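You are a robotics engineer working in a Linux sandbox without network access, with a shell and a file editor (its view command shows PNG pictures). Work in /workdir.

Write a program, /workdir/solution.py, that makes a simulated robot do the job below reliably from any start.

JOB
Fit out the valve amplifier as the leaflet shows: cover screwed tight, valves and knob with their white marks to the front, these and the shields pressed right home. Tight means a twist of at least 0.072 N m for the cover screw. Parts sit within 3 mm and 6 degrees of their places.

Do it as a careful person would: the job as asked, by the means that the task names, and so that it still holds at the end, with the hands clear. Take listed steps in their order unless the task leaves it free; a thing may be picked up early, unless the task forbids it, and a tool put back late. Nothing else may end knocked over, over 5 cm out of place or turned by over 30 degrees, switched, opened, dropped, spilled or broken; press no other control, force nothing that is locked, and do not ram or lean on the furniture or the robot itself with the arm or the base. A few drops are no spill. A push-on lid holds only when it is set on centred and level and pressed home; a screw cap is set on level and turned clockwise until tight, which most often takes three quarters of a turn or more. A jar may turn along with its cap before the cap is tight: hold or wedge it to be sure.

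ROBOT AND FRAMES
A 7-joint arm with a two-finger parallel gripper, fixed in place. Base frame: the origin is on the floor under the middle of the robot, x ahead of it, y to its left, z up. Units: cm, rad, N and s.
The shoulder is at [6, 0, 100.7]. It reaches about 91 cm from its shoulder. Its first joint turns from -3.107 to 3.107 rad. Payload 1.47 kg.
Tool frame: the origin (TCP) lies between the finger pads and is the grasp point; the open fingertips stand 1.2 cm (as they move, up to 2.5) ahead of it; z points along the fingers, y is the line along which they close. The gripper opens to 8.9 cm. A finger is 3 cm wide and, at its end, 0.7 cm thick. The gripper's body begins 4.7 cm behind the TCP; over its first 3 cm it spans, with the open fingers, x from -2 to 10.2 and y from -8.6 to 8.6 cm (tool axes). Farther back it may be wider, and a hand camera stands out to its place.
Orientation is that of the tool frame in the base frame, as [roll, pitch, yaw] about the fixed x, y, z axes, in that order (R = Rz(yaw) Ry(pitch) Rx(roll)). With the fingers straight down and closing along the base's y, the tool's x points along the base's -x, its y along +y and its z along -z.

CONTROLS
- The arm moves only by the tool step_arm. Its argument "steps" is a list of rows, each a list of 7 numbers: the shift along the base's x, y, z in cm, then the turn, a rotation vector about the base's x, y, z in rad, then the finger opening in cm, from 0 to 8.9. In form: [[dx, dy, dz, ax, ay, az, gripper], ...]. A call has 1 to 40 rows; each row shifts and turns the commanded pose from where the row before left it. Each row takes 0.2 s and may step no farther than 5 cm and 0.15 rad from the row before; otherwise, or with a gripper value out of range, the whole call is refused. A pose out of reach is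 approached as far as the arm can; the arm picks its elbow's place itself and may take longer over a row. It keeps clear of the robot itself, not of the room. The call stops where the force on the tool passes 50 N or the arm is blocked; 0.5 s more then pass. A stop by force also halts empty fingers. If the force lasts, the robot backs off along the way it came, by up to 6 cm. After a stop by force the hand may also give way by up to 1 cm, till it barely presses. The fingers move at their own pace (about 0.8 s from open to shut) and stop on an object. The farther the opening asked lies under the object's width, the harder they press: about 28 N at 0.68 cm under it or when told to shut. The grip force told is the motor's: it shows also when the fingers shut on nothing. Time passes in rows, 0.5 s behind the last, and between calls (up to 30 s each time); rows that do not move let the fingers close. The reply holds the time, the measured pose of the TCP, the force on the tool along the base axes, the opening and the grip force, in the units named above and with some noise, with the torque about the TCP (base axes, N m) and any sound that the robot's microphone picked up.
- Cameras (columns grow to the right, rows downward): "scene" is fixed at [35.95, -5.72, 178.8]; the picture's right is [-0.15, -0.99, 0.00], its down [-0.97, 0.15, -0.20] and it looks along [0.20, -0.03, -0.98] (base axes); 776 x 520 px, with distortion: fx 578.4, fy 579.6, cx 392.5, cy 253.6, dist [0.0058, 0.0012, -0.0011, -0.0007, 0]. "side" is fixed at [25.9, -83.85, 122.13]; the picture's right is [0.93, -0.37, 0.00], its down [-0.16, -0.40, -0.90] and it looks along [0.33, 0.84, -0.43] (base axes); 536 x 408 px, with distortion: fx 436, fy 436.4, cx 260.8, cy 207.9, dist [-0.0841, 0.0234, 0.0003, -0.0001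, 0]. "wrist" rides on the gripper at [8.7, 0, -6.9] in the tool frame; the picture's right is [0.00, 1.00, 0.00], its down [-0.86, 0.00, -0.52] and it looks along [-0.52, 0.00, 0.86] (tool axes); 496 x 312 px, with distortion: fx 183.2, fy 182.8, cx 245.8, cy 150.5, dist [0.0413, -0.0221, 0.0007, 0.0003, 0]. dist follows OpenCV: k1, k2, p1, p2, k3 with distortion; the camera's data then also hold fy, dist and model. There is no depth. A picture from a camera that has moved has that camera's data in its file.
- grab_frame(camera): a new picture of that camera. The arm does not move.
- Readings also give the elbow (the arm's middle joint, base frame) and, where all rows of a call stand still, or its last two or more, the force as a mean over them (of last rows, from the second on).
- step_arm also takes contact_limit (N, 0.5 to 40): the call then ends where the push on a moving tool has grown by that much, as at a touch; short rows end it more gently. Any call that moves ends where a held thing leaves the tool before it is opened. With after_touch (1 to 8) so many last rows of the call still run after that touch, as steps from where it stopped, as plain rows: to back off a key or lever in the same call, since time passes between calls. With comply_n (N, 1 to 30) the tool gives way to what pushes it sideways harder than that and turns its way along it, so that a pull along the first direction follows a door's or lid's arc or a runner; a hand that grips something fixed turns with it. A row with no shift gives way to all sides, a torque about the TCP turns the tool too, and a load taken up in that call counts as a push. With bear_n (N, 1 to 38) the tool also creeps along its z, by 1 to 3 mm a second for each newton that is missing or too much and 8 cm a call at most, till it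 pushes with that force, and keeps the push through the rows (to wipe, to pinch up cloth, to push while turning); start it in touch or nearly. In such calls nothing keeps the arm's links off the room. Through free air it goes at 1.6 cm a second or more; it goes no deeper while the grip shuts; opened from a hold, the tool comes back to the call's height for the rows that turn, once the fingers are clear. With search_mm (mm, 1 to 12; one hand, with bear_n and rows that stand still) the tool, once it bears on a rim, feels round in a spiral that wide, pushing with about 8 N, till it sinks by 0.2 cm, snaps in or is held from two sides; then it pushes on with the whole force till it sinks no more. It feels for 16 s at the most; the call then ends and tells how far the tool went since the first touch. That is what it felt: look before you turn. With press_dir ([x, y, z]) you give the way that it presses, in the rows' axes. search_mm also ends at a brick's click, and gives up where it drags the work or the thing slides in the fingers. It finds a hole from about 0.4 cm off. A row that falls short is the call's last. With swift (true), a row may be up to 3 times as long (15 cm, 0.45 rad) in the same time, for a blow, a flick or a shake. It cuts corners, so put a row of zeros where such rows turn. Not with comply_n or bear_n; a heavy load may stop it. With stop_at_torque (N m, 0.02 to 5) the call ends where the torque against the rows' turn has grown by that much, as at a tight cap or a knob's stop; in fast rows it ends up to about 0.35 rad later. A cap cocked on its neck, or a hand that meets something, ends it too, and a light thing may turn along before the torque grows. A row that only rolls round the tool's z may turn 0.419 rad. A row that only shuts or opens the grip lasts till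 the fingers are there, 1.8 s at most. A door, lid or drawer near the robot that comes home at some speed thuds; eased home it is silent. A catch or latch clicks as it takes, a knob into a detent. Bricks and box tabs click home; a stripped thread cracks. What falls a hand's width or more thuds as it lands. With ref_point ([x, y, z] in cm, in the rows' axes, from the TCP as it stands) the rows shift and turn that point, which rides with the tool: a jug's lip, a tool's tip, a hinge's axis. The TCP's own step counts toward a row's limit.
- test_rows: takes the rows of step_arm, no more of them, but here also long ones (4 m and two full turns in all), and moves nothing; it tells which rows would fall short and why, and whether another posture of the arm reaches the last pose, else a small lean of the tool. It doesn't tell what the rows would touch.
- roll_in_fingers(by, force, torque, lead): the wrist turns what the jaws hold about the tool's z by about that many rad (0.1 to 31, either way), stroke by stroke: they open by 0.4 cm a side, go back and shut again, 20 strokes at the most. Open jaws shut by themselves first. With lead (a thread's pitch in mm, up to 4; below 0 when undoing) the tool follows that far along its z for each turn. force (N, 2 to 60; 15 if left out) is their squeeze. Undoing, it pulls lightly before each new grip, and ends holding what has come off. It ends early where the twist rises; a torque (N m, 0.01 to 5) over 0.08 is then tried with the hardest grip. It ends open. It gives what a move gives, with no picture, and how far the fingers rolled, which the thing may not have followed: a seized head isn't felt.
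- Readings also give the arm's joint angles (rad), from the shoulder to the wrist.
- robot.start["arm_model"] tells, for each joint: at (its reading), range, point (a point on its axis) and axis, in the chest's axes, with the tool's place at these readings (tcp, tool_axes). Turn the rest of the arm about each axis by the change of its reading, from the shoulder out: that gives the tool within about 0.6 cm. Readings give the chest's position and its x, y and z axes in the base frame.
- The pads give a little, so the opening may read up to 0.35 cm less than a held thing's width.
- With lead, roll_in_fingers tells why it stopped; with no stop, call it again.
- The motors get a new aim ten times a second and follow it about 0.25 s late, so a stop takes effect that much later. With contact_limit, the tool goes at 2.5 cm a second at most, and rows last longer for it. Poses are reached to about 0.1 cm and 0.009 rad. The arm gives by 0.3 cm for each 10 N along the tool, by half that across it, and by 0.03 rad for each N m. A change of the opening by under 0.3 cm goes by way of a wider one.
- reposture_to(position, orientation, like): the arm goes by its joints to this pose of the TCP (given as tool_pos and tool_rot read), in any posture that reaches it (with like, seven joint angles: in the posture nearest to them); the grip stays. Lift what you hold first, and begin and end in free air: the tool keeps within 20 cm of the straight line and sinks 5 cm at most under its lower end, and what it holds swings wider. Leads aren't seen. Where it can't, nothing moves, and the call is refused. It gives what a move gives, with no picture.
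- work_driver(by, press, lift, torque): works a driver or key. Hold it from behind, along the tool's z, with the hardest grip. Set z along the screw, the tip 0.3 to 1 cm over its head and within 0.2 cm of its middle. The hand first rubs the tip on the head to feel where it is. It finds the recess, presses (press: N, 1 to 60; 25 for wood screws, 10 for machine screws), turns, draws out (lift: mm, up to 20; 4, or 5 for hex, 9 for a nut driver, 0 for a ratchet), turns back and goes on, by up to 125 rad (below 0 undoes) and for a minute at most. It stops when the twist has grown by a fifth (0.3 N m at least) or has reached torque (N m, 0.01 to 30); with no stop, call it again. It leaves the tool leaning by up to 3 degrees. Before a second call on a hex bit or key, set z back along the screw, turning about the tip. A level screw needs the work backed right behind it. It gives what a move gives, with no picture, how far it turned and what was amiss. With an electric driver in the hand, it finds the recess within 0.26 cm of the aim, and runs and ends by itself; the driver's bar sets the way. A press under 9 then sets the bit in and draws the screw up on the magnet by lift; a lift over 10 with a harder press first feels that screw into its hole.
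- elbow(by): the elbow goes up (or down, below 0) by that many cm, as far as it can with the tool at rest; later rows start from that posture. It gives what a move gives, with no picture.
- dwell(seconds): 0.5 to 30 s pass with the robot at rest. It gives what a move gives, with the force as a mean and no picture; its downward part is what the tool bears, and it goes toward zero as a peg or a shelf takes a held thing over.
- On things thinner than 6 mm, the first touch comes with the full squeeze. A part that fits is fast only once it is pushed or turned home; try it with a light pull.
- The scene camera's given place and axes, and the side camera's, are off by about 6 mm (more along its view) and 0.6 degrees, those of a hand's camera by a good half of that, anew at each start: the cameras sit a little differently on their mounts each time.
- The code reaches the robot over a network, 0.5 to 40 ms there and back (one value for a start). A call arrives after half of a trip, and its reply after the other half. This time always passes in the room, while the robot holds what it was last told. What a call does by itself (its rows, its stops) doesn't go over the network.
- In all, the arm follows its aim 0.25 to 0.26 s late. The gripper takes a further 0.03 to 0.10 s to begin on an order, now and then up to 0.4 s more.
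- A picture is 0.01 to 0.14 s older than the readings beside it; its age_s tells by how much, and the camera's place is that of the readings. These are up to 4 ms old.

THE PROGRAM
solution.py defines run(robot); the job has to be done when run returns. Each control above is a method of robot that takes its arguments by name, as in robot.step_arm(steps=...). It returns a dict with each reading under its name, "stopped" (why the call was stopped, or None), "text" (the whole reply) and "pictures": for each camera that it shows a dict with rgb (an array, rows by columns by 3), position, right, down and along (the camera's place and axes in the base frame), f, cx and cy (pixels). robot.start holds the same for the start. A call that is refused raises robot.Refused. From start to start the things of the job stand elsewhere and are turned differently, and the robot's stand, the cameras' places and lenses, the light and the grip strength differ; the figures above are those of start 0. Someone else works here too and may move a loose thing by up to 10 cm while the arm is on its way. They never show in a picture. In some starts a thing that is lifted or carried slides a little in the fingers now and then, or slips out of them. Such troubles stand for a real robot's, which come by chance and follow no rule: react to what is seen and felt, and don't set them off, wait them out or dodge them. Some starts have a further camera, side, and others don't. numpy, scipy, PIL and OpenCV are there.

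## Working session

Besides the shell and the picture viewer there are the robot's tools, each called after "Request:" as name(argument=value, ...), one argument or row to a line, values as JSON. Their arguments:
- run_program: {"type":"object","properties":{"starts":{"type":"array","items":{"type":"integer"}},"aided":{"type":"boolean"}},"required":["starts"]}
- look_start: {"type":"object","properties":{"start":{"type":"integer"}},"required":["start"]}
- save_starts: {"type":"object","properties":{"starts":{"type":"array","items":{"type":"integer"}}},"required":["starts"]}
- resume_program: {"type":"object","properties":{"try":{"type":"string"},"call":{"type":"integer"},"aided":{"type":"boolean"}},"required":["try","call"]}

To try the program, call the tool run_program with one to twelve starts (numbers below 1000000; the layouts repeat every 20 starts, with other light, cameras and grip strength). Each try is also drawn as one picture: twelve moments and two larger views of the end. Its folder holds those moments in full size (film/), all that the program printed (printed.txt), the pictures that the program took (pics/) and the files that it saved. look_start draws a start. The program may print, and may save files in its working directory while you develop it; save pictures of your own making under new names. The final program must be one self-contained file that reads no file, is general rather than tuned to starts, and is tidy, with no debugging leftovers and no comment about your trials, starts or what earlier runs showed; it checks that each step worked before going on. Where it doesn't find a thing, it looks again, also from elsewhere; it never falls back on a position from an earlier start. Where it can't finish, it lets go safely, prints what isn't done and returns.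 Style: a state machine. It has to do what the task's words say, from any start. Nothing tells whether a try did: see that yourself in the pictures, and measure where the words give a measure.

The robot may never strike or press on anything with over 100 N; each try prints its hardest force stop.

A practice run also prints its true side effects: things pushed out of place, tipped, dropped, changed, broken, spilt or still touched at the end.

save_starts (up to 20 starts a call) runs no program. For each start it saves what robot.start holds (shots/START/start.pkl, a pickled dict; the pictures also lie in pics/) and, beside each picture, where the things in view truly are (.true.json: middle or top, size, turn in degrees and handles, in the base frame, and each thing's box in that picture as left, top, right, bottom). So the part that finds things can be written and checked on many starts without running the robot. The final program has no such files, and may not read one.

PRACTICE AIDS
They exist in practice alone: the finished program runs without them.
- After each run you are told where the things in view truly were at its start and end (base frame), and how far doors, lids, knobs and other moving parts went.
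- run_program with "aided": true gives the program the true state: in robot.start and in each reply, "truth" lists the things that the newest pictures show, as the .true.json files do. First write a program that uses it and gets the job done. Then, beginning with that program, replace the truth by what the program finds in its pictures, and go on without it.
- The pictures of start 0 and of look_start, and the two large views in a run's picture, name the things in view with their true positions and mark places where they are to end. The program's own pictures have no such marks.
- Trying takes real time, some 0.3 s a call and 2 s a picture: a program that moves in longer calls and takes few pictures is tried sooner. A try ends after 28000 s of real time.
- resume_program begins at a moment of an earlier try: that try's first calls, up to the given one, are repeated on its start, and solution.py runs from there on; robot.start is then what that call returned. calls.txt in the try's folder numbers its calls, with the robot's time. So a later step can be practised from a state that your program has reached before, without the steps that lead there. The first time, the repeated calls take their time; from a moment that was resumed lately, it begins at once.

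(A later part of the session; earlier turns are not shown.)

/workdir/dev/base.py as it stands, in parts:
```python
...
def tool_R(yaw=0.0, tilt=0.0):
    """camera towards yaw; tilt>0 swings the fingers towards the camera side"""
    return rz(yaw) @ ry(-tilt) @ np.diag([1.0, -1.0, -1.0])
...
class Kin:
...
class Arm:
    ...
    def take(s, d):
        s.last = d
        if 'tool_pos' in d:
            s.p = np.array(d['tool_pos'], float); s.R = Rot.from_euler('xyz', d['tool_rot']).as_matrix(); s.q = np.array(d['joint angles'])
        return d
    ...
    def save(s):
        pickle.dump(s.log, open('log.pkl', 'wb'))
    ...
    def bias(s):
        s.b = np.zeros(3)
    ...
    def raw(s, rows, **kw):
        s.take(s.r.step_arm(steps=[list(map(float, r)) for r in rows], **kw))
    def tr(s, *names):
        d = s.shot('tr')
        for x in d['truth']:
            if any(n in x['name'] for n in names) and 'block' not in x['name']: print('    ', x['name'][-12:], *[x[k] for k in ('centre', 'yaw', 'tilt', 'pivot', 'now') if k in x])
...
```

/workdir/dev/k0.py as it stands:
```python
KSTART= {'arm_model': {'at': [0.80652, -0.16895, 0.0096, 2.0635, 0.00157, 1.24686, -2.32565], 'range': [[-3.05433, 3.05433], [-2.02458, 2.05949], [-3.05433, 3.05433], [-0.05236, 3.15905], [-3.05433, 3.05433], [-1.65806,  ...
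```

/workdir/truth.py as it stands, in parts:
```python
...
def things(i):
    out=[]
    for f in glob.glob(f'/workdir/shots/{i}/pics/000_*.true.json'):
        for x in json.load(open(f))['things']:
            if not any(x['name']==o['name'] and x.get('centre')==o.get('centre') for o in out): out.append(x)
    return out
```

View /workdir/v/a.png

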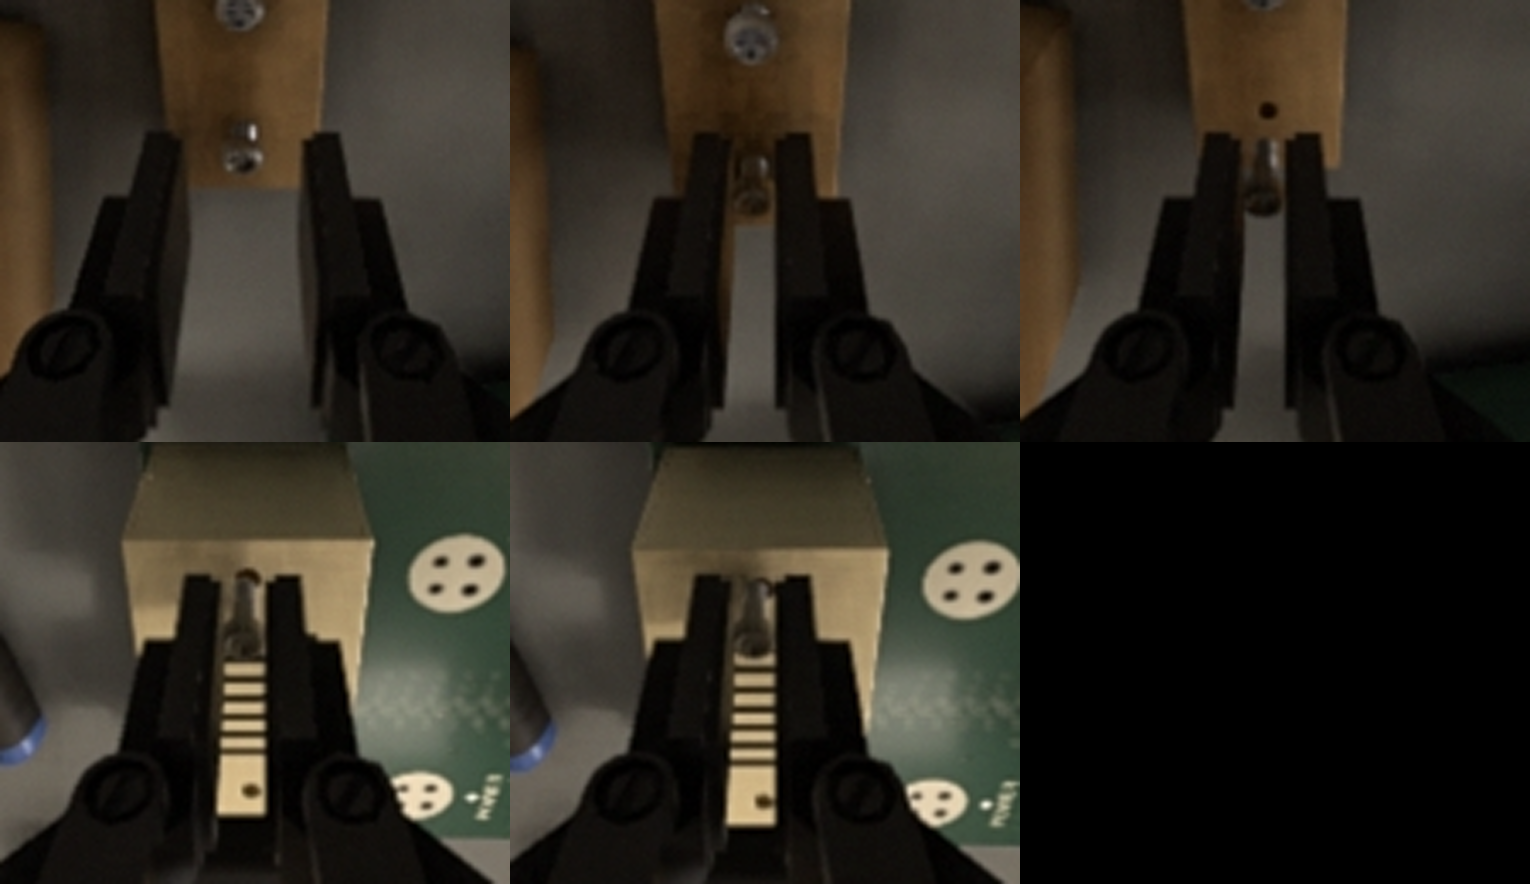

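```bash
cd /workdir; ls; ls dev runs; cat dev/base.py; cat dev/k0.py | head -c 1500; cat dev/e9.py
```

```text
dev
pics
runs
shots
solution.py
start0
truth.py
v
dev:
ba.py
base.py
cam.py
e1.py
e2.py
e3.py
e4.py
e5.py
e6.py
e7.py
e8.py
e9.py
k0.py
m0.pkl
mont.py

runs:
002_start0
003_start0
004_start0
005_start0
006_start0
007_start0
008_start0
009_start19
010_start19
011_start0
import math, pickle, time
import numpy as np, cv2
from scipy.spatial.transform import Rotation as Rot
np.set_printoptions(precision=3, suppress=True, linewidth=200)

def rz(a):
    c, s = math.cos(a), math.sin(a)
    return np.array([[c, -s, 0], [s, c, 0], [0, 0, 1.0]])
def ry(a):
    c, s = math.cos(a), math.sin(a)
    return np.array([[c, 0, s], [0, 1.0, 0], [-s, 0, c]])
def rod(v):
    return cv2.Rodrigues(np.asarray(v, float))[0]
def logr(R):
    return Rot.from_matrix(R).as_rotvec()
def tool_R(yaw=0.0, tilt=0.0):
    """camera towards yaw; tilt>0 swings the fingers towards the camera side"""
    return rz(yaw) @ ry(-tilt) @ np.diag([1.0, -1.0, -1.0])
CAM_P = np.array([8.66, 0, -7.05]); CAM_A = np.array([-0.5168, 0, 0.856])
class Kin:
    def __init__(s, start):
        m = start['arm_model']; o = np.array(start['chest position']); C = np.array(start['chest axes']).T
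        s.q0 = np.array(m['at']); s.lim = np.array(m['range'])
        s.pt = np.array(m['point']) @ C.T + o; s.ax = np.array(m['axis']) @ C.T
        s.ax /= np.linalg.norm(s.ax, axis=1)[:, None]
        s.p0 = C @ m['tcp'] + o; s.R0 = Rot.from_euler('xyz', start['tool_rot']).as_matrix()
    def fk(s, q):
        R = np.eye(3); t = np.zeros(3); P = np.empty((7, 3)); A = np.empty((7, 3))
        for i in range(7):
            P[i] = R @ s.pt[i] + t; A[i] = R @ s.ax[i]
            Q = rod(A[i] * (q[i] - s.q0[i])); R = Q @ R; t = Q @ (t - P[i]) + P[i]
        return R @ s.p0 + t, R @ s.R0, P, A
    def ik(s, p, R, q=None):
        if q is None:
            az = math.atan2(p[1], p[0] - s.pt[0][0]); psi = (math.atan2(R[0, 1], -R[1, 1]) - az + math.pi) % (2 * math.pi) - math.pi
            q = np.array([az, 0.3, 0, 1.6, 0, 1.2, -psi])
        q = q.copy(); free = [0, 1, 3, 4, 5, 6]
        for it in range(40):
            pp, RR, P, A = s.fk(q)
            e = np.r_[p - pp, 30 * logr(R @ RR.T)]
            if np.abs(e).max() < 0.02: return q
            J = np.vstack([np.cross(A, pp - P).T, 30 * A.T])[:, free]
            dq = np.linalg.solve(J.T @ J + 1.0 * np.eye(6), J.T @ e)
            q[free] += dq * min(1, 0.5 / np.abs(dq).max())
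            q[3] = max(q[3], 0.45)
        return None
class Arm:
    def __init__(s, robot):
        s.r = robot; s.log = []; s.take(robot.start); s.grip = min(8.9, robot.start['finger_gap'])
        s.cp, s.cR = s.p.copy(), s.R.copy(); s.kin = Kin(robot.start)
    def take(s, d):
        s.last = d
        if 'tool_pos' in d:
            s.p = np.array(d['tool_pos'], float); s.R = Rot.from_euler('xyz', d['tool_rot']).as_matrix(); s.q = np.array(d['joint angles'])
        return d
    def send(s, rows, **kw):
        while rows:
            d = s.take(s.r.step_arm(steps=rows[:40], **kw)); rows = rows[40:]
            if d['stopped'] or 'out of reach' in d['text']:
                print('STOP', d['text'].replace('\n', ' | ')); s.cp, s.cR = s.p.copy(), s.R.copy(); return False
        return True
    def move(s, p, R=None, grip=None, lin=4.5, ang=0.14, hold=0, **kw):
        if R is None: R = s.cR
        if grip is not None: s.grip = grip
        dp = np.array(p) - s.cp; rv = logr(R @ s.cR.T)
        n = max(1, math.ceil(np.linalg.norm(dp) / lin), math.ceil(np.linalg.norm(rv) / ang))
        rows = [[*map(float, dp / n), *map(float, rv / n), float(s.grip)]] * n + [[0, 0, 0, 0, 0, 0, float(s.grip)]] * hold
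        if s.send(rows, **kw): s.cp, s.cR = np.array(p, float), R
        return s.last
    def jmove(s, p, R, hold=1):
        q1 = s.kin.ik(np.array(p, float), R)
        if q1 is None or (q1 < s.kin.lim[:, 0]).any() or (q1 > s.kin.lim[:, 1]).any():
            print('NO IK', p, q1); return False
        q0 = s.q; n = 2
        e0 = s.cp - s.kin.fk(q0)[0]; r0 = logr(s.cR @ s.kin.fk(q0)[1].T)
        while True:
            poses = [(s.cp, s.cR)]
            for k in range(1, n):
                f = k / n; pp, RR = s.kin.fk(q0 + (q1 - q0) * f)[:2]; pp = pp + e0 * (1 - f)
                pp[2] = max(pp[2], s.cp[2] + (p[2] - s.cp[2]) * f)
                poses.append((pp, rod(r0 * (1 - f)) @ RR))
            poses.append((np.array(p, float), R))
            rows = np.array([[*(b[0] - a[0]), *logr(b[1] @ a[1].T), s.grip] for a, b in zip(poses, poses[1:])])
            if np.linalg.norm(rows[:, :3], axis=1).max() < 4.8 and np.linalg.norm(rows[:, 3:6], axis=1).max() < 0.145: break
            n += 1
        ok = s.send(rows.tolist() + [[0, 0, 0, 0, 0, 0, float(s.grip)]] * hold)
        if ok: s.cp, s.cR = np.array(p, float), R
        s.qwant = q1
        return ok
    def shot(s, tag='', cam='wrist'):
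        d = s.r.grab_frame(camera=cam)
        s.log.append(dict(tag=tag, cam=cam, pic=d['pictures'][cam], p=s.p.copy(), R=s.R.copy(), cp=s.cp.copy(), cR=s.cR.copy(), d={k: v for k, v in d.items() if k != 'pictures'}, last={k: v for k, v in s.last.items() if k != 'pictures'}))
        return d
    def view(s, target, dist, yaw=0.0, tilt=0.0, tag='', via=None):
        R = tool_R(yaw, tilt)
        p = np.array(target) - R @ (CAM_A * dist + CAM_P)
        if via:
            s.move([s.cp[0], s.cp[1], max(via, s.cp[2])])
            if not s.jmove([p[0], p[1], max(via, p[2])], R): return
            s.move(p, R, hold=2)
        elif not s.jmove(p, R, hold=2): return
        s.take(s.r.dwell(seconds=0.5))
        print(tag, np.round(p, 2), np.round(s.p - p, 2), np.round(logr(s.R @ R.T), 4), s.q, s.q - s.qwant)
        return s.shot(tag)
    def save(s):
        pickle.dump(s.log, open('log.pkl', 'wb'))
    def say(s, tag=''):
        d = s.last
        extra = [l for l in d['text'].split('\n') if l.split(':')[0] not in ('t', 'tool_pos', 'tool_rot', 'force', 'moment', 'finger_gap', 'gripper_force', 'joint angles', 'elbow', 'chest position', 'chest axes', "joints allow a turn about the tool's z of")]
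        print(f"{tag} t={d['t']} p={s.p + s.b} dp={s.p - s.cp} dR={logr(s.R @ s.cR.T)} F={d['force']} M={d['moment']} gap={d['finger_gap']} gf={d['gripper_force']} J3={s.q[2]}", [e[:150] for e in extra])
    def bias(s):
        s.b = np.zeros(3)
    def rep(s, P, R):
        p = np.array(P) - s.b
        q = s.kin.ik(p, R)
        s.take(s.r.reposture_to(position=p.tolist(), orientation=Rot.from_matrix(R).as_euler('xyz').tolist(), like=q.tolist()))
        s.cp, s.cR = p, R
    def to(s, P, R=None, n=0, **kw):
        """move from the measured pose"""
        R = s.cR if R is None else R
        P = np.array(P, float); s.move(P, R, **kw)
        for i in range(n):
            if np.linalg.norm(s.p - P) < 0.06: break
            s.move(s.cp + 0.8 * (P - s.p), R)
    def raw(s, rows, **kw):
        s.take(s.r.step_arm(steps=[list(map(float, r)) for r in rows], **kw))
    def tr(s, *names):
        d = s.shot('tr')
        for x in d['truth']:
            if any(n in x['name'] for n in names) and 'block' not in x['name']: print('    ', x['name'][-12:], *[x[k] for k in ('centre', 'yaw', 'tilt', 'pivot', 'now') if k in x])
    def fingers(s, g, n=1):
        s.grip = g; s.raw([[0, 0, 0, 0, 0, 0, g]] * n)
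    def get(s, name, cam='wrist', near=None):
        T = [x for x in s.shot('get', cam)['truth'] if x['name'] == name]
        if near is not None: T.sort(key=lambda x: np.hypot(*(np.array(x['centre'][:2]) - near[:2])))
        return T[0]
    def tipto(s, X, R, tip, n=4, tol=0.05):
        s.to(X - R @ tip, R)
        for i in range(n):
            e = X - (s.p + s.R @ tip)
            if np.linalg.norm(e) < tol: break
            s.move(s.cp + 0.8 * e, R)
KSTART= {'arm_model': {'at': [0.80652, -0.16895, 0.0096, 2.0635, 0.00157, 1.24686, -2.32565], 'range': [[-3.05433, 3.05433], [-2.02458, 2.05949], [-3.05433, 3.05433], [-0.05236, 3.15905], [-3.05433, 3.05433], [-1.65806, 3.10669], [-3.05433, 3.05433]], 'point': [[6.0, 0.0, 0.0], [6.0, 0.0, 0.0], [2.59, -3.56, 28.88], [6.14, 0.21, 29.77], [30.08, 25.66, 26.22], [30.08, 25.66, 26.22], [35.29, 31.19, 16.52]], 'axis': [[0.0, 0.0, 1.0], [-0.7219, 0.692, 0.0], [-0.1163, -0.1214, 0.9858], [-0.7284, 0.6852, -0.0016], [0.6499, 0.6902, -0.3182], [-0.728, 0.6855, -0.0001], [0.0001, 0.0, -1.0]], 'slides': [False, False, False, False, False, False, False], 'tcp': [35.29, 31.19, 1.54], 'tool_axes': [[-1.0, 0.0005, -0.0001], [0.0005, 1.0, 0.0], [0.0001, 0.0, -1.0]]}, 'chest position': [-0.01, 0.02, 100.7], 'chest axes': [[1.0, -0.0004, 0.0], [0.0004, 1.0, 0.0], [0.0, 0.0, 1.0]], 'tool_rot': [-3.142, 0.0, 3.14]}
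def run(robot):
    a = Arm(robot); a.bias(); a.kin = Kin(KSTART)
    R = tool_R(0, 0)
    a.rep([53, -36.4, 93], R)
    for g in (0.0, 0.9, 2.8, 4.2, 5.6, 8.8):
        a.fingers(g); a.to([53, -36.4, 76.2], R)
        a.raw([[0, 0, -0.2, 0, 0, 0, g]] * 15, contact_limit=3); z = a.p[2]
        a.raw([[0, 0, 0, 0, 0, 0, g]] * 6, bear_n=2); print(g, a.last['finger_gap'], z - 73, a.p[2] - 73, a.last.get('mean force'))
        a.cp = a.p.copy(); a.to([53, -36.4, 77], R)
    a.to([53, -36.4, 85], R); a.fingers(2.2)
    R = tool_R(math.radians(-106), 0)
    S = np.array([62.6, -36.9, 76.6])
    a.rep(S + [0, 0, 10], R); a.to(S + [0, 0, 3.5], R, n=3); a.shot('above')
    a.to(S + [0, 0, 2.0], R, n=3); a.say('at'); a.fingers(0); a.say('grip'); a.tr('cover screw')
    off = a.R.T @ (np.array([62.6, -36.9, 74.6]) - a.p); print(off)
    a.to(a.cp + [0, 0, 2], lin=0.5); a.tr('cover screw'); a.to(a.cp + [0, 0, 12]); a.say('up')
    R = tool_R(math.radians(-90), 0)
    a.tipto(np.array([60.4, -11.85, 87]), R, off, 0)
    a.tipto(np.array([60.4, -11.85, 84.3]), R, off); a.say('over'); a.tr('cover screw', 'transformer')
    a.raw([[0, 0, -0.1, 0, 0, 0, 0]] * 20, contact_limit=2); a.say('down'); print(a.p + a.R @ off); a.tr('cover screw', 'transformer')
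    a.save()
```

```bash
cd /workdir; cat dev/cam.py; cat dev/mont.py; cat dev/ba.py; cat truth.py; tail -20 runs/011_start0/calls.txt; cat runs/011_start0/printed.txt | tail -40
```

```text
import numpy as np, cv2
def K(p): return np.array([[p['f'],0,p['cx']],[0,p.get('fy',p['f']),p['cy']],[0,0,1.0]])
def Rc(p): return np.array([p['right'],p['down'],p['along']],float).T
def ray(p,uv):
    n=cv2.undistortPoints(np.array(uv,float).reshape(-1,1,2),K(p),np.array(p['dist'],float)).reshape(-1,2)
    return np.c_[n,np.ones(len(n))]@Rc(p).T
def onz(p,uv,z):
    r=ray(p,uv); o=np.array(p['position'])
    return o+r*((z-o[2])/r[:,2:3])
def proj(p,X):
    c=(np.array(X,float).reshape(-1,3)-p['position'])@Rc(p)
    return cv2.projectPoints(c,np.zeros(3),np.zeros(3),K(p),np.array(p['dist'],float))[0].reshape(-1,2)
def rect(p,c,z,half,res,yaw=0):
    """top view: up = +x (turned by yaw), left = +y"""
    n=[int(2*h/res) for h in half]
    u=half[0]-(np.arange(n[0])+.5)*res; v=half[1]-(np.arange(n[1])+.5)*res
    U,V=np.meshgrid(u,v,indexing='ij'); cs,sn=np.cos(yaw),np.sin(yaw)
    X=np.stack([c[0]+cs*U-sn*V,c[1]+sn*U+cs*V,np.full_like(U,z)],-1).reshape(-1,3)
    q=(X-p['position'])@Rc(p); x=q[:,0]/q[:,2]; y=q[:,1]/q[:,2]; r2=x*x+y*y; k=p['dist']
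    d=1+k[0]*r2+k[1]*r2*r2
    xd=x*d+2*k[2]*x*y+k[3]*(r2+2*x*x); yd=y*d+k[2]*(r2+2*y*y)+2*k[3]*x*y
    bad=(q[:,2]<1)|(r2>3.2)
    mx=np.where(bad,-9,p['f']*xd+p['cx']); my=p['fy']*yd+p['cy']
    return cv2.remap(p['rgb'],mx.reshape(n).astype('f4'),my.reshape(n).astype('f4'),cv2.INTER_CUBIC)
from scipy.spatial.transform import Rotation as Rot
def corr(p,m):
    q=dict(p); R=Rc(p); q['position']=np.array(p['position'])+R@m[:3]; R=R@Rot.from_rotvec(m[3:6]).as_matrix()
    q['right'],q['down'],q['along']=R.T; return q
def grid(im,half,res,step=1.0,gain=1.5):
    im=np.clip(im*gain,0,255).astype('u1').copy(); h,w=im.shape[:2]
    for u in np.arange(-int(half[0]/step),int(half[0]/step)+1)*step:
        for v in np.arange(-int(half[1]/step),int(half[1]/step)+1)*step:
            cv2.circle(im,(int((half[1]-v)/res),int((half[0]-u)/res)),2 if (u or v) else 3,(255,0,0) if (u or v) else (0,255,255),-1)
    return im
import sys,pickle,cv2,numpy as np
def mont(ims,out,cols=2,scale=1.5,labels=None):
    ims=[cv2.resize(i,None,fx=scale,fy=scale,interpolation=cv2.INTER_CUBIC) for i in ims]
    h=max(i.shape[0] for i in ims);w=max(i.shape[1] for i in ims)
    rows=(len(ims)+cols-1)//cols
    M=np.zeros((rows*h,cols*w,3),np.uint8)
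    for k,i in enumerate(ims):
        i=i.copy()
        if labels: cv2.putText(i,str(labels[k]),(4,16),0,0.5,(255,255,0),1)
        M[(k//cols)*h:(k//cols)*h+i.shape[0],(k%cols)*w:(k%cols)*w+i.shape[1]]=i
    cv2.imwrite(out,M[:,:,::-1])
if __name__=='__main__':
    L=pickle.load(open(sys.argv[1]+'/log.pkl','rb'))
    idx=eval(sys.argv[2]); sc=float(sys.argv[3]) if len(sys.argv)>3 else 1.5
    cols=int(sys.argv[4]) if len(sys.argv)>4 else 2
    mont([L[i]['pic']['rgb'] for i in idx],'v/a.png',cols,sc,[f"{i} {L[i]['tag']}" for i in idx])
import sys; sys.path.insert(0,'dev')
from cam import *; import pickle
from scipy.optimize import least_squares
from scipy.spatial.transform import Rotation as Rot
np.set_printoptions(precision=3,suppress=True,linewidth=200)
L=[l for l in pickle.load(open('runs/003_start0/log.pkl','rb'))[6:12]]+pickle.load(open('runs/002_start0/log.pkl','rb'))[:7]
C=np.array([53.8,-8,0])
pts={}
for n,(u,v) in dict(pl=(0,12),pr=(0,-12),re=(0.2,0)).items():
    for k,(a,b) in enumerate([(.58,.56),(.58,-.56),(-.58,.6),(-.58,-.6)]): pts[f'{n}{k}']=((u+a,v+b,78.5),'dark',.25)
    pts[n+'dot']=((u-2.4,v,78.5),'light',.25)
for n,(u,v) in dict(dl=(-5.8,7),dr=(-5.8,-7)).items():
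    for k,a in enumerate(np.radians([180,90,-90,30,-30])): pts[f'{n}{k}']=((u+.95*np.cos(a),v+.95*np.sin(a),78.5),'dark',.22)
    pts[n+'dot']=((u-2.4,v,78.5),'light',.25)
pts['kdot']=((-8.2,0,78.5),'light',.25)
pts['postl']=((6.5,3.8,83.4),'post',.25); pts['postr']=((6.5,-3.8,83.4),'post',.25)
def corr(p,m):
    q=dict(p); R=Rc(p); q['position']=np.array(p['position'])+R@m[:3]; R=R@Rot.from_rotvec(m[3:6]).as_matrix()
    q['right'],q['down'],q['along']=R.T; return q
def find(p,X,kind,r,srch):
    res=.03; h=srch+2.2*r
    im=rect(p,X,X[2],(h,h),res).astype('f4'); g=im.mean(2) if kind!='post' else im[...,0]
    n=int(2*r/res); yy,xx=np.mgrid[-n:n+1,-n:n+1]*res; t=cv2.GaussianBlur((np.hypot(xx,yy)<r).astype('f4'),(0,0),2)*(1 if kind=='light' else -1)
    s=cv2.matchTemplate(g,t,cv2.TM_CCOEFF_NORMED); i,j=np.unravel_index(s.argmax(),s.shape)
    if s.max()<.8 or min(i,j)==0 or i==s.shape[0]-1 or j==s.shape[1]-1: return None
    d=lambda a,b,c:(a-c)/(2*(a-2*b+c))
    fi=i+d(*s[i-1:i+2,j])+n+.5; fj=j+d(*s[i,j-1:j+2])+n+.5
    if np.ptp(g[i:i+2*n,j:j+2*n])<25: return None
    return proj(p,[X[0]+h-fi*res,X[1]+h-fj*res,X[2]])[0]
names=list(pts); X=np.array([pts[n][0] for n in names])+C
m=np.zeros(6)
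# coarse with dots
for it,(sel,srch) in enumerate([('dot',.8),('dot',.5),('',.4),('',.3),('',.2)]):
    obs=[]
    for i,l in enumerate(L):
        p=corr(l['pic'],m)
        for k,n in enumerate(names):
            if sel in n:
                uv=find(p,X[k],pts[n][1],pts[n][2],srch)
                if uv is not None: obs.append((i,k,uv))
    X0=X.copy()
    def f(x):
        XX=x[6:].reshape(-1,3); P=[proj(corr(l['pic'],x[:6]),XX) for l in L]
        return np.r_[np.concatenate([P[i][k]-uv for i,k,uv in obs]),.3*(XX-X0).ravel()]
    r=least_squares(f,np.r_[m,X.ravel()],loss='soft_l1',f_scale=.3); m=r.x[:6]; Xn=r.x[6:].reshape(-1,3)
    if sel:
        for k,n in enumerate(names):
            if 'dot' not in n and n[:2]+'dot' in names: kk=names.index(n[:2]+'dot'); Xn[k]=X[k]+Xn[kk]-X[kk]
    X=Xn
    e=r.fun[:2*len(obs)].reshape(-1,2); print(len(obs),'rms',np.sqrt(np.median(e**2)),m)
for k,n in enumerate(names): print(n,X[k]-C,sum(o[1]==k for o in obs))
for i,l in enumerate(L):
    ee=e[[o[0]==i for o in obs]]; print(l['tag'],len(ee),ee.mean(0),ee.std(0))
pickle.dump(m,open('dev/m0.pkl','wb'))
import json,pickle,glob,numpy as np
def things(i):
    out=[]
    for f in glob.glob(f'/workdir/shots/{i}/pics/000_*.true.json'):
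        for x in json.load(open(f))['things']:
            if not any(x['name']==o['name'] and x.get('centre')==o.get('centre') for o in out): out.append(x)
    return out
72 87.2 s step_arm
73 87.9 s step_arm
74 88.6 s step_arm
75 89.3 s step_arm
76 89.3 s grab_frame
77 90.2 s step_arm
78 91.3 s step_arm
79 91.3 s grab_frame
80 92.7 s step_arm
81 92.7 s grab_frame
82 94.6 s step_arm
83 97.2 s step_arm
84 98.0 s step_arm
85 98.7 s step_arm
86 100.2 s step_arm
87 100.9 s step_arm
88 101.7 s step_arm
89 101.7 s grab_frame
90 103.3 s step_arm
91 103.3 s grab_frame
0.0 0.01 2.4399999999999977 2.430000000000007 [-0.84, 0.5, 2.38]
0.9 0.8 2.510000000000005 2.510000000000005 [-0.73, 0.59, 2.47]
2.8 2.8 2.489999999999995 2.489999999999995 [-0.24, 0.07, 2.0]
4.2 4.15 2.4099999999999966 2.3799999999999955 [-0.83, 0.04, 2.29]
5.6 5.58 2.1899999999999977 2.1899999999999977 [-0.45, -0.27, 2.13]
8.8 8.79 1.25 1.269999999999996 [-0.15, 0.13, 2.06]
at t=90.2 p=[ 62.61 -36.88  78.61] dp=[0.01 0.02 0.01] dR=[-0.003  0.    -0.002] F=[-0.4, -1.1, -0.1] M=[-0.03, 0.03, -0.02] gap=2.2 gf=0.0 J3=-0.037 []
grip t=91.3 p=[ 62.61 -36.88  78.59] dp=[ 0.01  0.02 -0.01] dR=[-0.003  0.    -0.002] F=[0.2, -0.6, 0.5] M=[0.01, 0.03, 0.0] gap=0.86 gf=28.1 J3=-0.037 ['mean force: [-0.02, 0.06, 0.06]']
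     cover screw [62.6, -36.9, 75.6] 164.0 1
     cover screw [61.6, -40.3, 75.6] 164.0 0
[0.01  0.006 3.99 ]
     cover screw [62.6, -36.8, 77.6] 164.0 1
     cover screw [61.6, -40.3, 75.6] 165.0 0
up t=94.6 p=[ 62.55 -37.22  92.56] dp=[-0.05 -0.32 -0.04] dR=[-0.    -0.    -0.002] F=[0.1, 0.2, 0.2] M=[0.01, 0.0, 0.03] gap=0.86 gf=27.7 J3=-0.052 []
over t=101.7 p=[ 60.45 -11.92  88.32] dp=[-0.125  0.059  0.006] dR=[ 0.004 -0.002 -0.   ] F=[-0.3, 0.3, -0.2] M=[0.02, 0.03, 0.02] gap=0.86 gf=28.4 J3=0.08 []
     former cover [60.4, -7.9, 81.4] -90.0 0
     cover screw [60.5, -11.9, 85.3] -180.0 1
     cover screw [61.6, -40.3, 75.6] 165.0 0
down t=103.3 p=[ 60.54 -11.96  87.98] dp=[-0.035  0.019 -0.334] dR=[ 0.004 -0.    -0.   ] F=[-0.2, 1.0, 0.1] M=[0.0, 0.03, 0.02] gap=0.86 gf=27.6 J3=0.079 ["stopped in row 6: the force on the tool changed by as much as was asked; the commanded pose now lies on the row's line, as far along as the tool got"]
[ 60.536 -11.954  83.99 ]
     former cover [60.4, -7.9, 81.4] -90.0 0
     cover screw [60.6, -11.9, 85.0] -180.0 1
     cover screw [61.6, -40.3, 75.6] 165.0 0
```

View /workdir/start0/pics/000_scene.png

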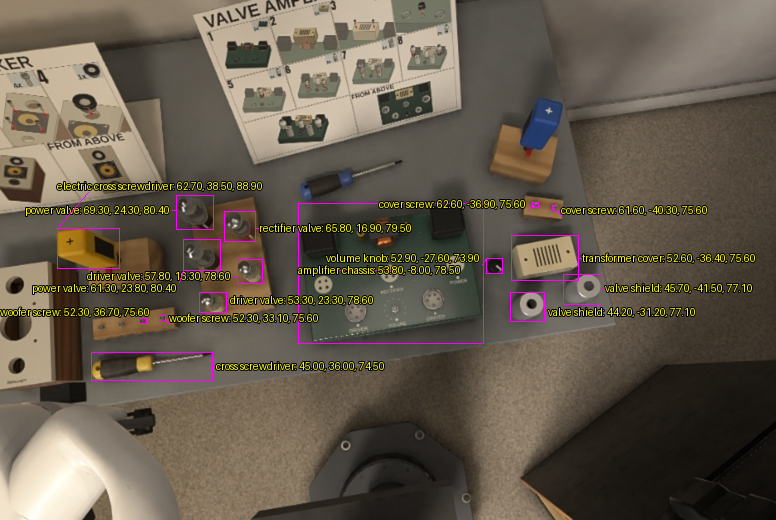

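```bash
cd /workdir; python3 - <<'E'
from truth import things
for x in things(0): print({k:v for k,v in x.items() if k not in('box',)})
E
ls pics start0 start0/pics
```

```text
{'name': 'amplifier chassis', 'centre': [53.8, -8.0, 78.5], 'size': [30.0, 20.0, 11.0], 'yaw': -90.0, 'tilt': 0, 'foot_top_z': [73.0, 84.0]}
{'name': 'transformer cover', 'centre': [52.6, -36.4, 75.6], 'size': [10.0, 5.6, 5.2], 'yaw': -88.0, 'tilt': 0, 'foot_top_z': [73.0, 78.2]}
{'name': 'cover screw', 'centre': [62.6, -36.9, 75.6], 'size': [0.9, 0.9, 2.0], 'yaw': 164.0, 'tilt': 0, 'foot_top_z': [74.6, 76.6]}
{'name': 'cover screw', 'centre': [61.6, -40.3, 75.6], 'size': [0.9, 0.9, 2.0], 'yaw': 164.0, 'tilt': 0, 'foot_top_z': [74.6, 76.6]}
{'name': 'volume knob', 'centre': [52.9, -27.6, 73.9], 'size': [2.8, 2.8, 1.8], 'yaw': -50.0, 'tilt': 0, 'foot_top_z': [73.0, 74.8]}
{'name': 'rectifier valve', 'centre': [65.8, 16.9, 79.5], 'size': [3.6, 3.6, 10.9], 'yaw': -141.0, 'tilt': 0, 'foot_top_z': [74.1, 85.0]}
{'name': 'driver valve', 'centre': [53.3, 23.3, 78.6], 'size': [3.0, 3.0, 9.0], 'yaw': 159.0, 'tilt': 0, 'foot_top_z': [74.1, 83.1]}
{'name': 'driver valve', 'centre': [57.8, 16.3, 78.6], 'size': [3.0, 3.0, 9.0], 'yaw': -126.0, 'tilt': 0, 'foot_top_z': [74.1, 83.1]}
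{'name': 'power valve', 'centre': [61.3, 23.8, 80.4], 'size': [4.6, 4.6, 12.7], 'yaw': 144.0, 'tilt': 0, 'foot_top_z': [74.1, 86.8]}
{'name': 'power valve', 'centre': [69.3, 24.3, 80.4], 'size': [4.6, 4.6, 12.7], 'yaw': -161.0, 'tilt': 0, 'foot_top_z': [74.1, 86.8]}
{'name': 'valve shield', 'centre': [44.2, -31.2, 77.1], 'size': [4.2, 4.2, 8.1], 'yaw': 180.0, 'tilt': 0, 'foot_top_z': [73.0, 81.1]}
{'name': 'valve shield', 'centre': [45.7, -41.5, 77.1], 'size': [4.2, 4.2, 8.1], 'yaw': 179.0, 'tilt': 0, 'foot_top_z': [73.0, 81.1]}
{'name': 'cross screwdriver', 'centre': [45.0, 36.0, 74.5], 'size': [20.4, 3.4, 3.1], 'yaw': -90.0, 'tilt': 0, 'foot_top_z': [73.0, 76.1], 'handles': [[45.0, 41.6, 74.5]]}
{'name': 'electric cross screwdriver', 'centre': [62.7, 38.5, 88.9], 'size': [4.2, 4.2, 13.4], 'yaw': -90.0, 'tilt': 0, 'foot_top_z': [82.2, 95.6]}
{'name': 'woofer screw', 'centre': [52.3, 33.1, 75.6], 'size': [0.9, 0.9, 2.0], 'yaw': 180.0, 'tilt': 0, 'foot_top_z': [74.6, 76.6]}
{'name': 'woofer screw', 'centre': [52.3, 36.7, 75.6], 'size': [0.9, 0.9, 2.0], 'yaw': 180.0, 'tilt': 0, 'foot_top_z': [74.6, 76.6]}
pics:

start0:
pics

start0/pics:
000_scene.json
000_scene.png
000_side.json
000_side.png
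000_wrist.json
000_wrist.png
```

```bash
cd /workdir; cat > dev/e10.py <<'E'
def run(robot):
    st = dict(robot.start); print(st['text'])
    robot.start.update({k: v for k, v in KSTART.items() if k not in robot.start})
    a = Arm(robot); a.bias(); a.kin = Kin(KSTART); a.grip = 0
    R = tool_R(math.radians(-90), 0); off = np.array([0.01, 0.006, 3.99])
    a.raw([[0, 0, 0, 0, 0, 0, 0]] * 12, bear_n=6, search_mm=3); print(a.last['text']); print(a.p + a.R @ off)
    a.tr('cover screw', 'transformer')
    for k in range(4):
        a.take(robot.roll_in_fingers(by=12, force=15, torque=0.1, lead=0.7)); print(a.last['text']); a.tr('cover screw', 'transformer')
    a.save()
E
cat dev/base.py dev/k0.py dev/e10.py > solution.py
```

```text
(no output)
```

Request:
resume_program(
  try="011_start0",
  call=90,
  aided=true,
)

```text
start 0: the program ran to its end; ended at 267 s after 10 calls; force stops 0; side effects: triode cover is still touched; picture: runs/012_start0/film.png
truly, at the start (base frame, cm): amplifier chassis middle [53.8, -8.0, 78.5], turned -90.0 degrees; transformer cover middle [52.6, -36.4, 75.6], turned -88.0 degrees; cover screw middle [62.6, -36.9, 75.6], turned 164.0 degrees; cover screw middle [61.6, -40.3, 75.6], turned 164.0 degrees; volume knob middle [52.9, -27.6, 73.9], turned -50.0 degrees; rectifier valve middle [65.8, 16.9, 79.5], turned -141.0 degrees; driver valve middle [53.3, 23.3, 78.6], turned 159.0 degrees; driver valve middle [57.8, 16.3, 78.6], turned -126.0 degrees; power valve middle [61.3, 23.8, 80.4], turned 144.0 degrees; power valve middle [69.3, 24.3, 80.4], turned -161.0 degrees; valve shield middle [44.2, -31.2, 77.1], turned 180.0 degrees; valve shield middle [45.7, -41.5, 77.1], turned 179.0 degrees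; cross screwdriver middle [45.0, 36.0, 74.5], turned -90.0 degrees; electric cross screwdriver middle [62.7, 38.5, 88.9], turned -90.0 degrees; woofer screw middle [52.3, 33.1, 75.6], turned 180.0 degrees; woofer screw middle [52.3, 36.7, 75.6], turned 180.0 degrees
truly, at the end (base frame, cm): amplifier chassis middle [53.8, -8.0, 78.5], turned -90.0 degrees; transformer cover middle [60.3, -8.0, 81.4], turned -89.0 degrees; cover screw middle [60.4, -11.9, 83.4], turned 160.0 degrees; cover screw middle [61.6, -40.3, 75.6], turned 165.0 degrees; volume knob middle [52.9, -27.6, 73.9], turned -50.0 degrees; rectifier valve middle [65.8, 16.9, 79.5], turned -141.0 degrees; driver valve middle [53.3, 23.3, 78.6], turned 159.0 degrees; driver valve middle [57.8, 16.3, 78.6], turned -126.0 degrees; power valve middle [61.3, 23.8, 80.4], turned 144.0 degrees; power valve middle [69.3, 24.3, 80.4], turned -161.0 degrees; valve shield middle [44.2, -31.2, 77.1], turned 180.0 degrees; valve shield middle [45.7, -41.5, 77.1], turned 179.0 degrees; cross screwdriver middle [74.1, -4.0, 74.5], turned -79.0 degrees; way bar (green end pushed in: it drives in; red: o middle [71.9, -36.1, 83.8], slid to 0.5 (shut -0.5, open 0.5); electric cross screwdriver middle [72.3, -36.3, 88.9], turned -113.0 degrees; electric cross screwdriver shaft middle [72.4, -36.3, 78.5], turned to -0.0 degrees (shut 0.0, open 360.0)
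truly, parts that move: way bar (green end pushed in: it drives in; red: o slides from -5 (shut) to 5 (open) mm: 5 at the start, 5 to 5 on the way, 5 at the end; electric cross screwdriver shaft turns from 0 (shut) to 360 (open) degrees: -0 at the start, -0 to -0 on the way, -0 at the end
he commanded pose is now the measured one
[ 60.394 -11.98   82.89 ]
     former cover [60.4, -7.9, 81.4] -90.0 0
     cover screw [60.4, -11.9, 83.9] -179.0 0
     cover screw [61.6, -40.3, 75.6] 165.0 0
t: 158.2
tool_pos: [60.43, -11.98, 86.8]
tool_rot: [-3.14, -0.016, -1.0]
force: [0.0, -0.5, -0.5]
mean force: [0.11, 0.07, 0.33]
moment: [0.02, 0.03, 0.02]
finger_gap: 1.5
gripper_force: 0.1
joint angles: [-0.133, 0.386, -0.091, 1.834, 0.031, 0.911, 0.764]
elbow: [21.65, -2.43, 126.21]
chest position: [-0.01, 0.02, 100.7]
chest axes: [[1.0, 0.0, 0.0], [0.0, 1.0, 0.0], [0.0, 0.0, 1.0]]
fingers rolled: 12.008
strokes: 5
     former cover [60.4, -7.9, 81.4] -90.0 0
     cover screw [60.4, -11.9, 83.7] -142.0 0
     cover screw [61.6, -40.3, 75.6] 165.0 0
t: 205.5
tool_pos: [60.38, -11.91, 86.64]
tool_rot: [3.135, -0.009, -0.438]
force: [-0.2, 0.0, 0.1]
mean force: [-0.14, -0.28, 0.09]
moment: [-0.02, -0.03, -0.02]
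finger_gap: 1.5
gripper_force: 0.0
joint angles: [-0.136, 0.389, -0.086, 1.833, 0.028, 0.915, 0.204]
elbow: [21.78, -2.43, 125.78]
chest position: [-0.01, 0.02, 100.7]
chest axes: [[1.0, 0.0, 0.0], [0.0, 1.0, 0.0], [0.0, 0.0, 1.0]]
fingers rolled: 12.008
strokes: 6
     former cover [60.4, -7.9, 81.4] -90.0 0
     cover screw [60.4, -11.9, 83.6] -111.0 0
     cover screw [61.6, -40.3, 75.6] 165.0 0
t: 244.2
tool_pos: [60.35, -11.9, 86.55]
tool_rot: [-3.128, -0.003, -3.018]
force: [-0.5, 0.0, -0.2]
mean force: [0.09, 0.25, -0.36]
moment: [0.03, -0.01, 0.02]
finger_gap: 1.5
gripper_force: 0.0
joint angles: [0.372, 0.482, -0.668, 1.819, 0.34, 0.96, 2.578]
elbow: [23.04, 3.13, 124.67]
chest position: [-0.01, 0.02, 100.7]
chest axes: [[1.0, 0.0, 0.0], [0.0, 1.0, 0.0], [0.0, 0.0, 1.0]]
fingers rolled: 12.008
strokes: 5
     former cover [60.3, -8.0, 81.4] -89.0 0
     cover screw [60.4, -11.9, 83.4] -78.0 0
     cover screw [61.6, -40.3, 75.6] 165.0 0
t: 267.1
tool_pos: [60.39, -11.86, 86.55]
tool_rot: [-3.138, -0.017, -1.531]
force: [0.5, 0.3, 0.7]
mean force: [0.0, 0.06, 0.18]
moment: [0.01, 0.0, 0.03]
finger_gap: 1.58
gripper_force: 0.1
joint angles: [0.134, 0.417, -0.387, 1.831, 0.173, 0.922, 1.204]
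elbow: [22.48, 0.14, 125.44]
chest position: [-0.01, 0.02, 100.7]
chest axes: [[1.0, 0.0, 0.0], [0.0, 1.0, 0.0], [0.0, 0.0, 1.0]]
fingers rolled: 1.92
strokes: 3
stopped: the twist at the wrist rose to the torque asked for
     former cover [60.3, -8.0, 81.4] -89.0 0
     cover screw [60.4, -11.9, 83.4] 160.0 0
     cover screw [61.6, -40.3, 75.6] 165.0 0
```

```bash
cd /workdir; head -50 runs/012_start0/printed.txt | cut -c1-400; cat runs/012_start0/calls.txt | tail -12; python3 dev/mont.py runs/012_start0 "[0,1,3,4]" 1.5 2
```

```text
t: 103.3
tool_pos: [60.54, -11.97, 87.96]
tool_rot: [3.141, 0.003, -1.571]
force: [-1.0, -1.1, 1.2]
moment: [-0.02, 0.03, 0.02]
finger_gap: 0.88
gripper_force: 27.8
joint angles: [-0.286, 0.38, 0.079, 1.801, -0.031, 0.96, 1.375]
elbow: [21.26, -4.01, 126.23]
joints allow a turn about the tool's z of: [1.745, -5.061]
chest position: [-0.01, 0.02, 100.7]
chest axes: [[1.0, 0.0, 0.0], [0.0, 1.0, 0.0], [0.0, 0.0, 1.0]]
stopped in row 6: the force on the tool changed by as much as was asked; the commanded pose now lies on the row's line, as far along as the tool got
t: 112.4
tool_pos: [60.37, -11.95, 86.88]
tool_rot: [-3.134, -0.005, -1.571]
force: [1.3, -1.0, 0.5]
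mean force: [-0.23, 0.26, 5.36]
moment: [0.01, 0.01, 0.02]
finger_gap: 0.88
gripper_force: 28.3
joint angles: [-0.276, 0.384, 0.068, 1.833, -0.037, 0.918, 1.379]
elbow: [21.5, -3.91, 125.8]
joints allow a turn about the tool's z of: [1.745, -5.061]
the tool went since the first touch: [-0.24, 0.04, -1.11]
chest position: [-0.01, 0.02, 100.7]
chest axes: [[1.0, 0.0, 0.0], [0.0, 1.0, 0.0], [0.0, 0.0, 1.0]]
stopped in row 12: it sank and bears again, or is held from two sides; the commanded pose is now the measured one
[ 60.394 -11.98   82.89 ]
     former cover [60.4, -7.9, 81.4] -90.0 0
     cover screw [60.4, -11.9, 83.9] -179.0 0
     cover screw [61.6, -40.3, 75.6] 165.0 0
t: 158.2
tool_pos: [60.43, -11.98, 86.8]
tool_rot: [-3.14, -0.016, -1.0]
force: [0.0, -0.5, -0.5]
mean force: [0.11, 0.07, 0.33]
moment: [0.02, 0.03, 0.02]
finger_gap: 1.5
gripper_force: 0.1
joint angles: [-0.133, 0.386, -0.091, 1.834, 0.031, 0.911, 0.764]
elbow: [21.65, -2.43, 126.21]
chest position: [-0.01, 0.02, 100.7]
chest axes: [[1.0, 0.0, 0.0], [0.0, 1.0, 0.0], [0.0, 0.0, 1.0]]
fingers rolled: 12.008
strokes: 5
     former cover [60.4, -7.9, 81.4] -90.0 0
     cover screw [60.4, -11.9, 83.7] -142.0 0
     cover screw [61.6, -40.3, 75.6] 165.0 0
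t: 205.5
89 101.7 s grab_frame
90 103.3 s step_arm
91 112.4 s step_arm
92 112.5 s grab_frame
93 158.2 s roll_in_fingers
94 158.2 s grab_frame
95 205.5 s roll_in_fingers
96 205.5 s grab_frame
97 244.2 s roll_in_fingers
98 244.2 s grab_frame
99 267.1 s roll_in_fingers
100 267.1 s grab_frame
```

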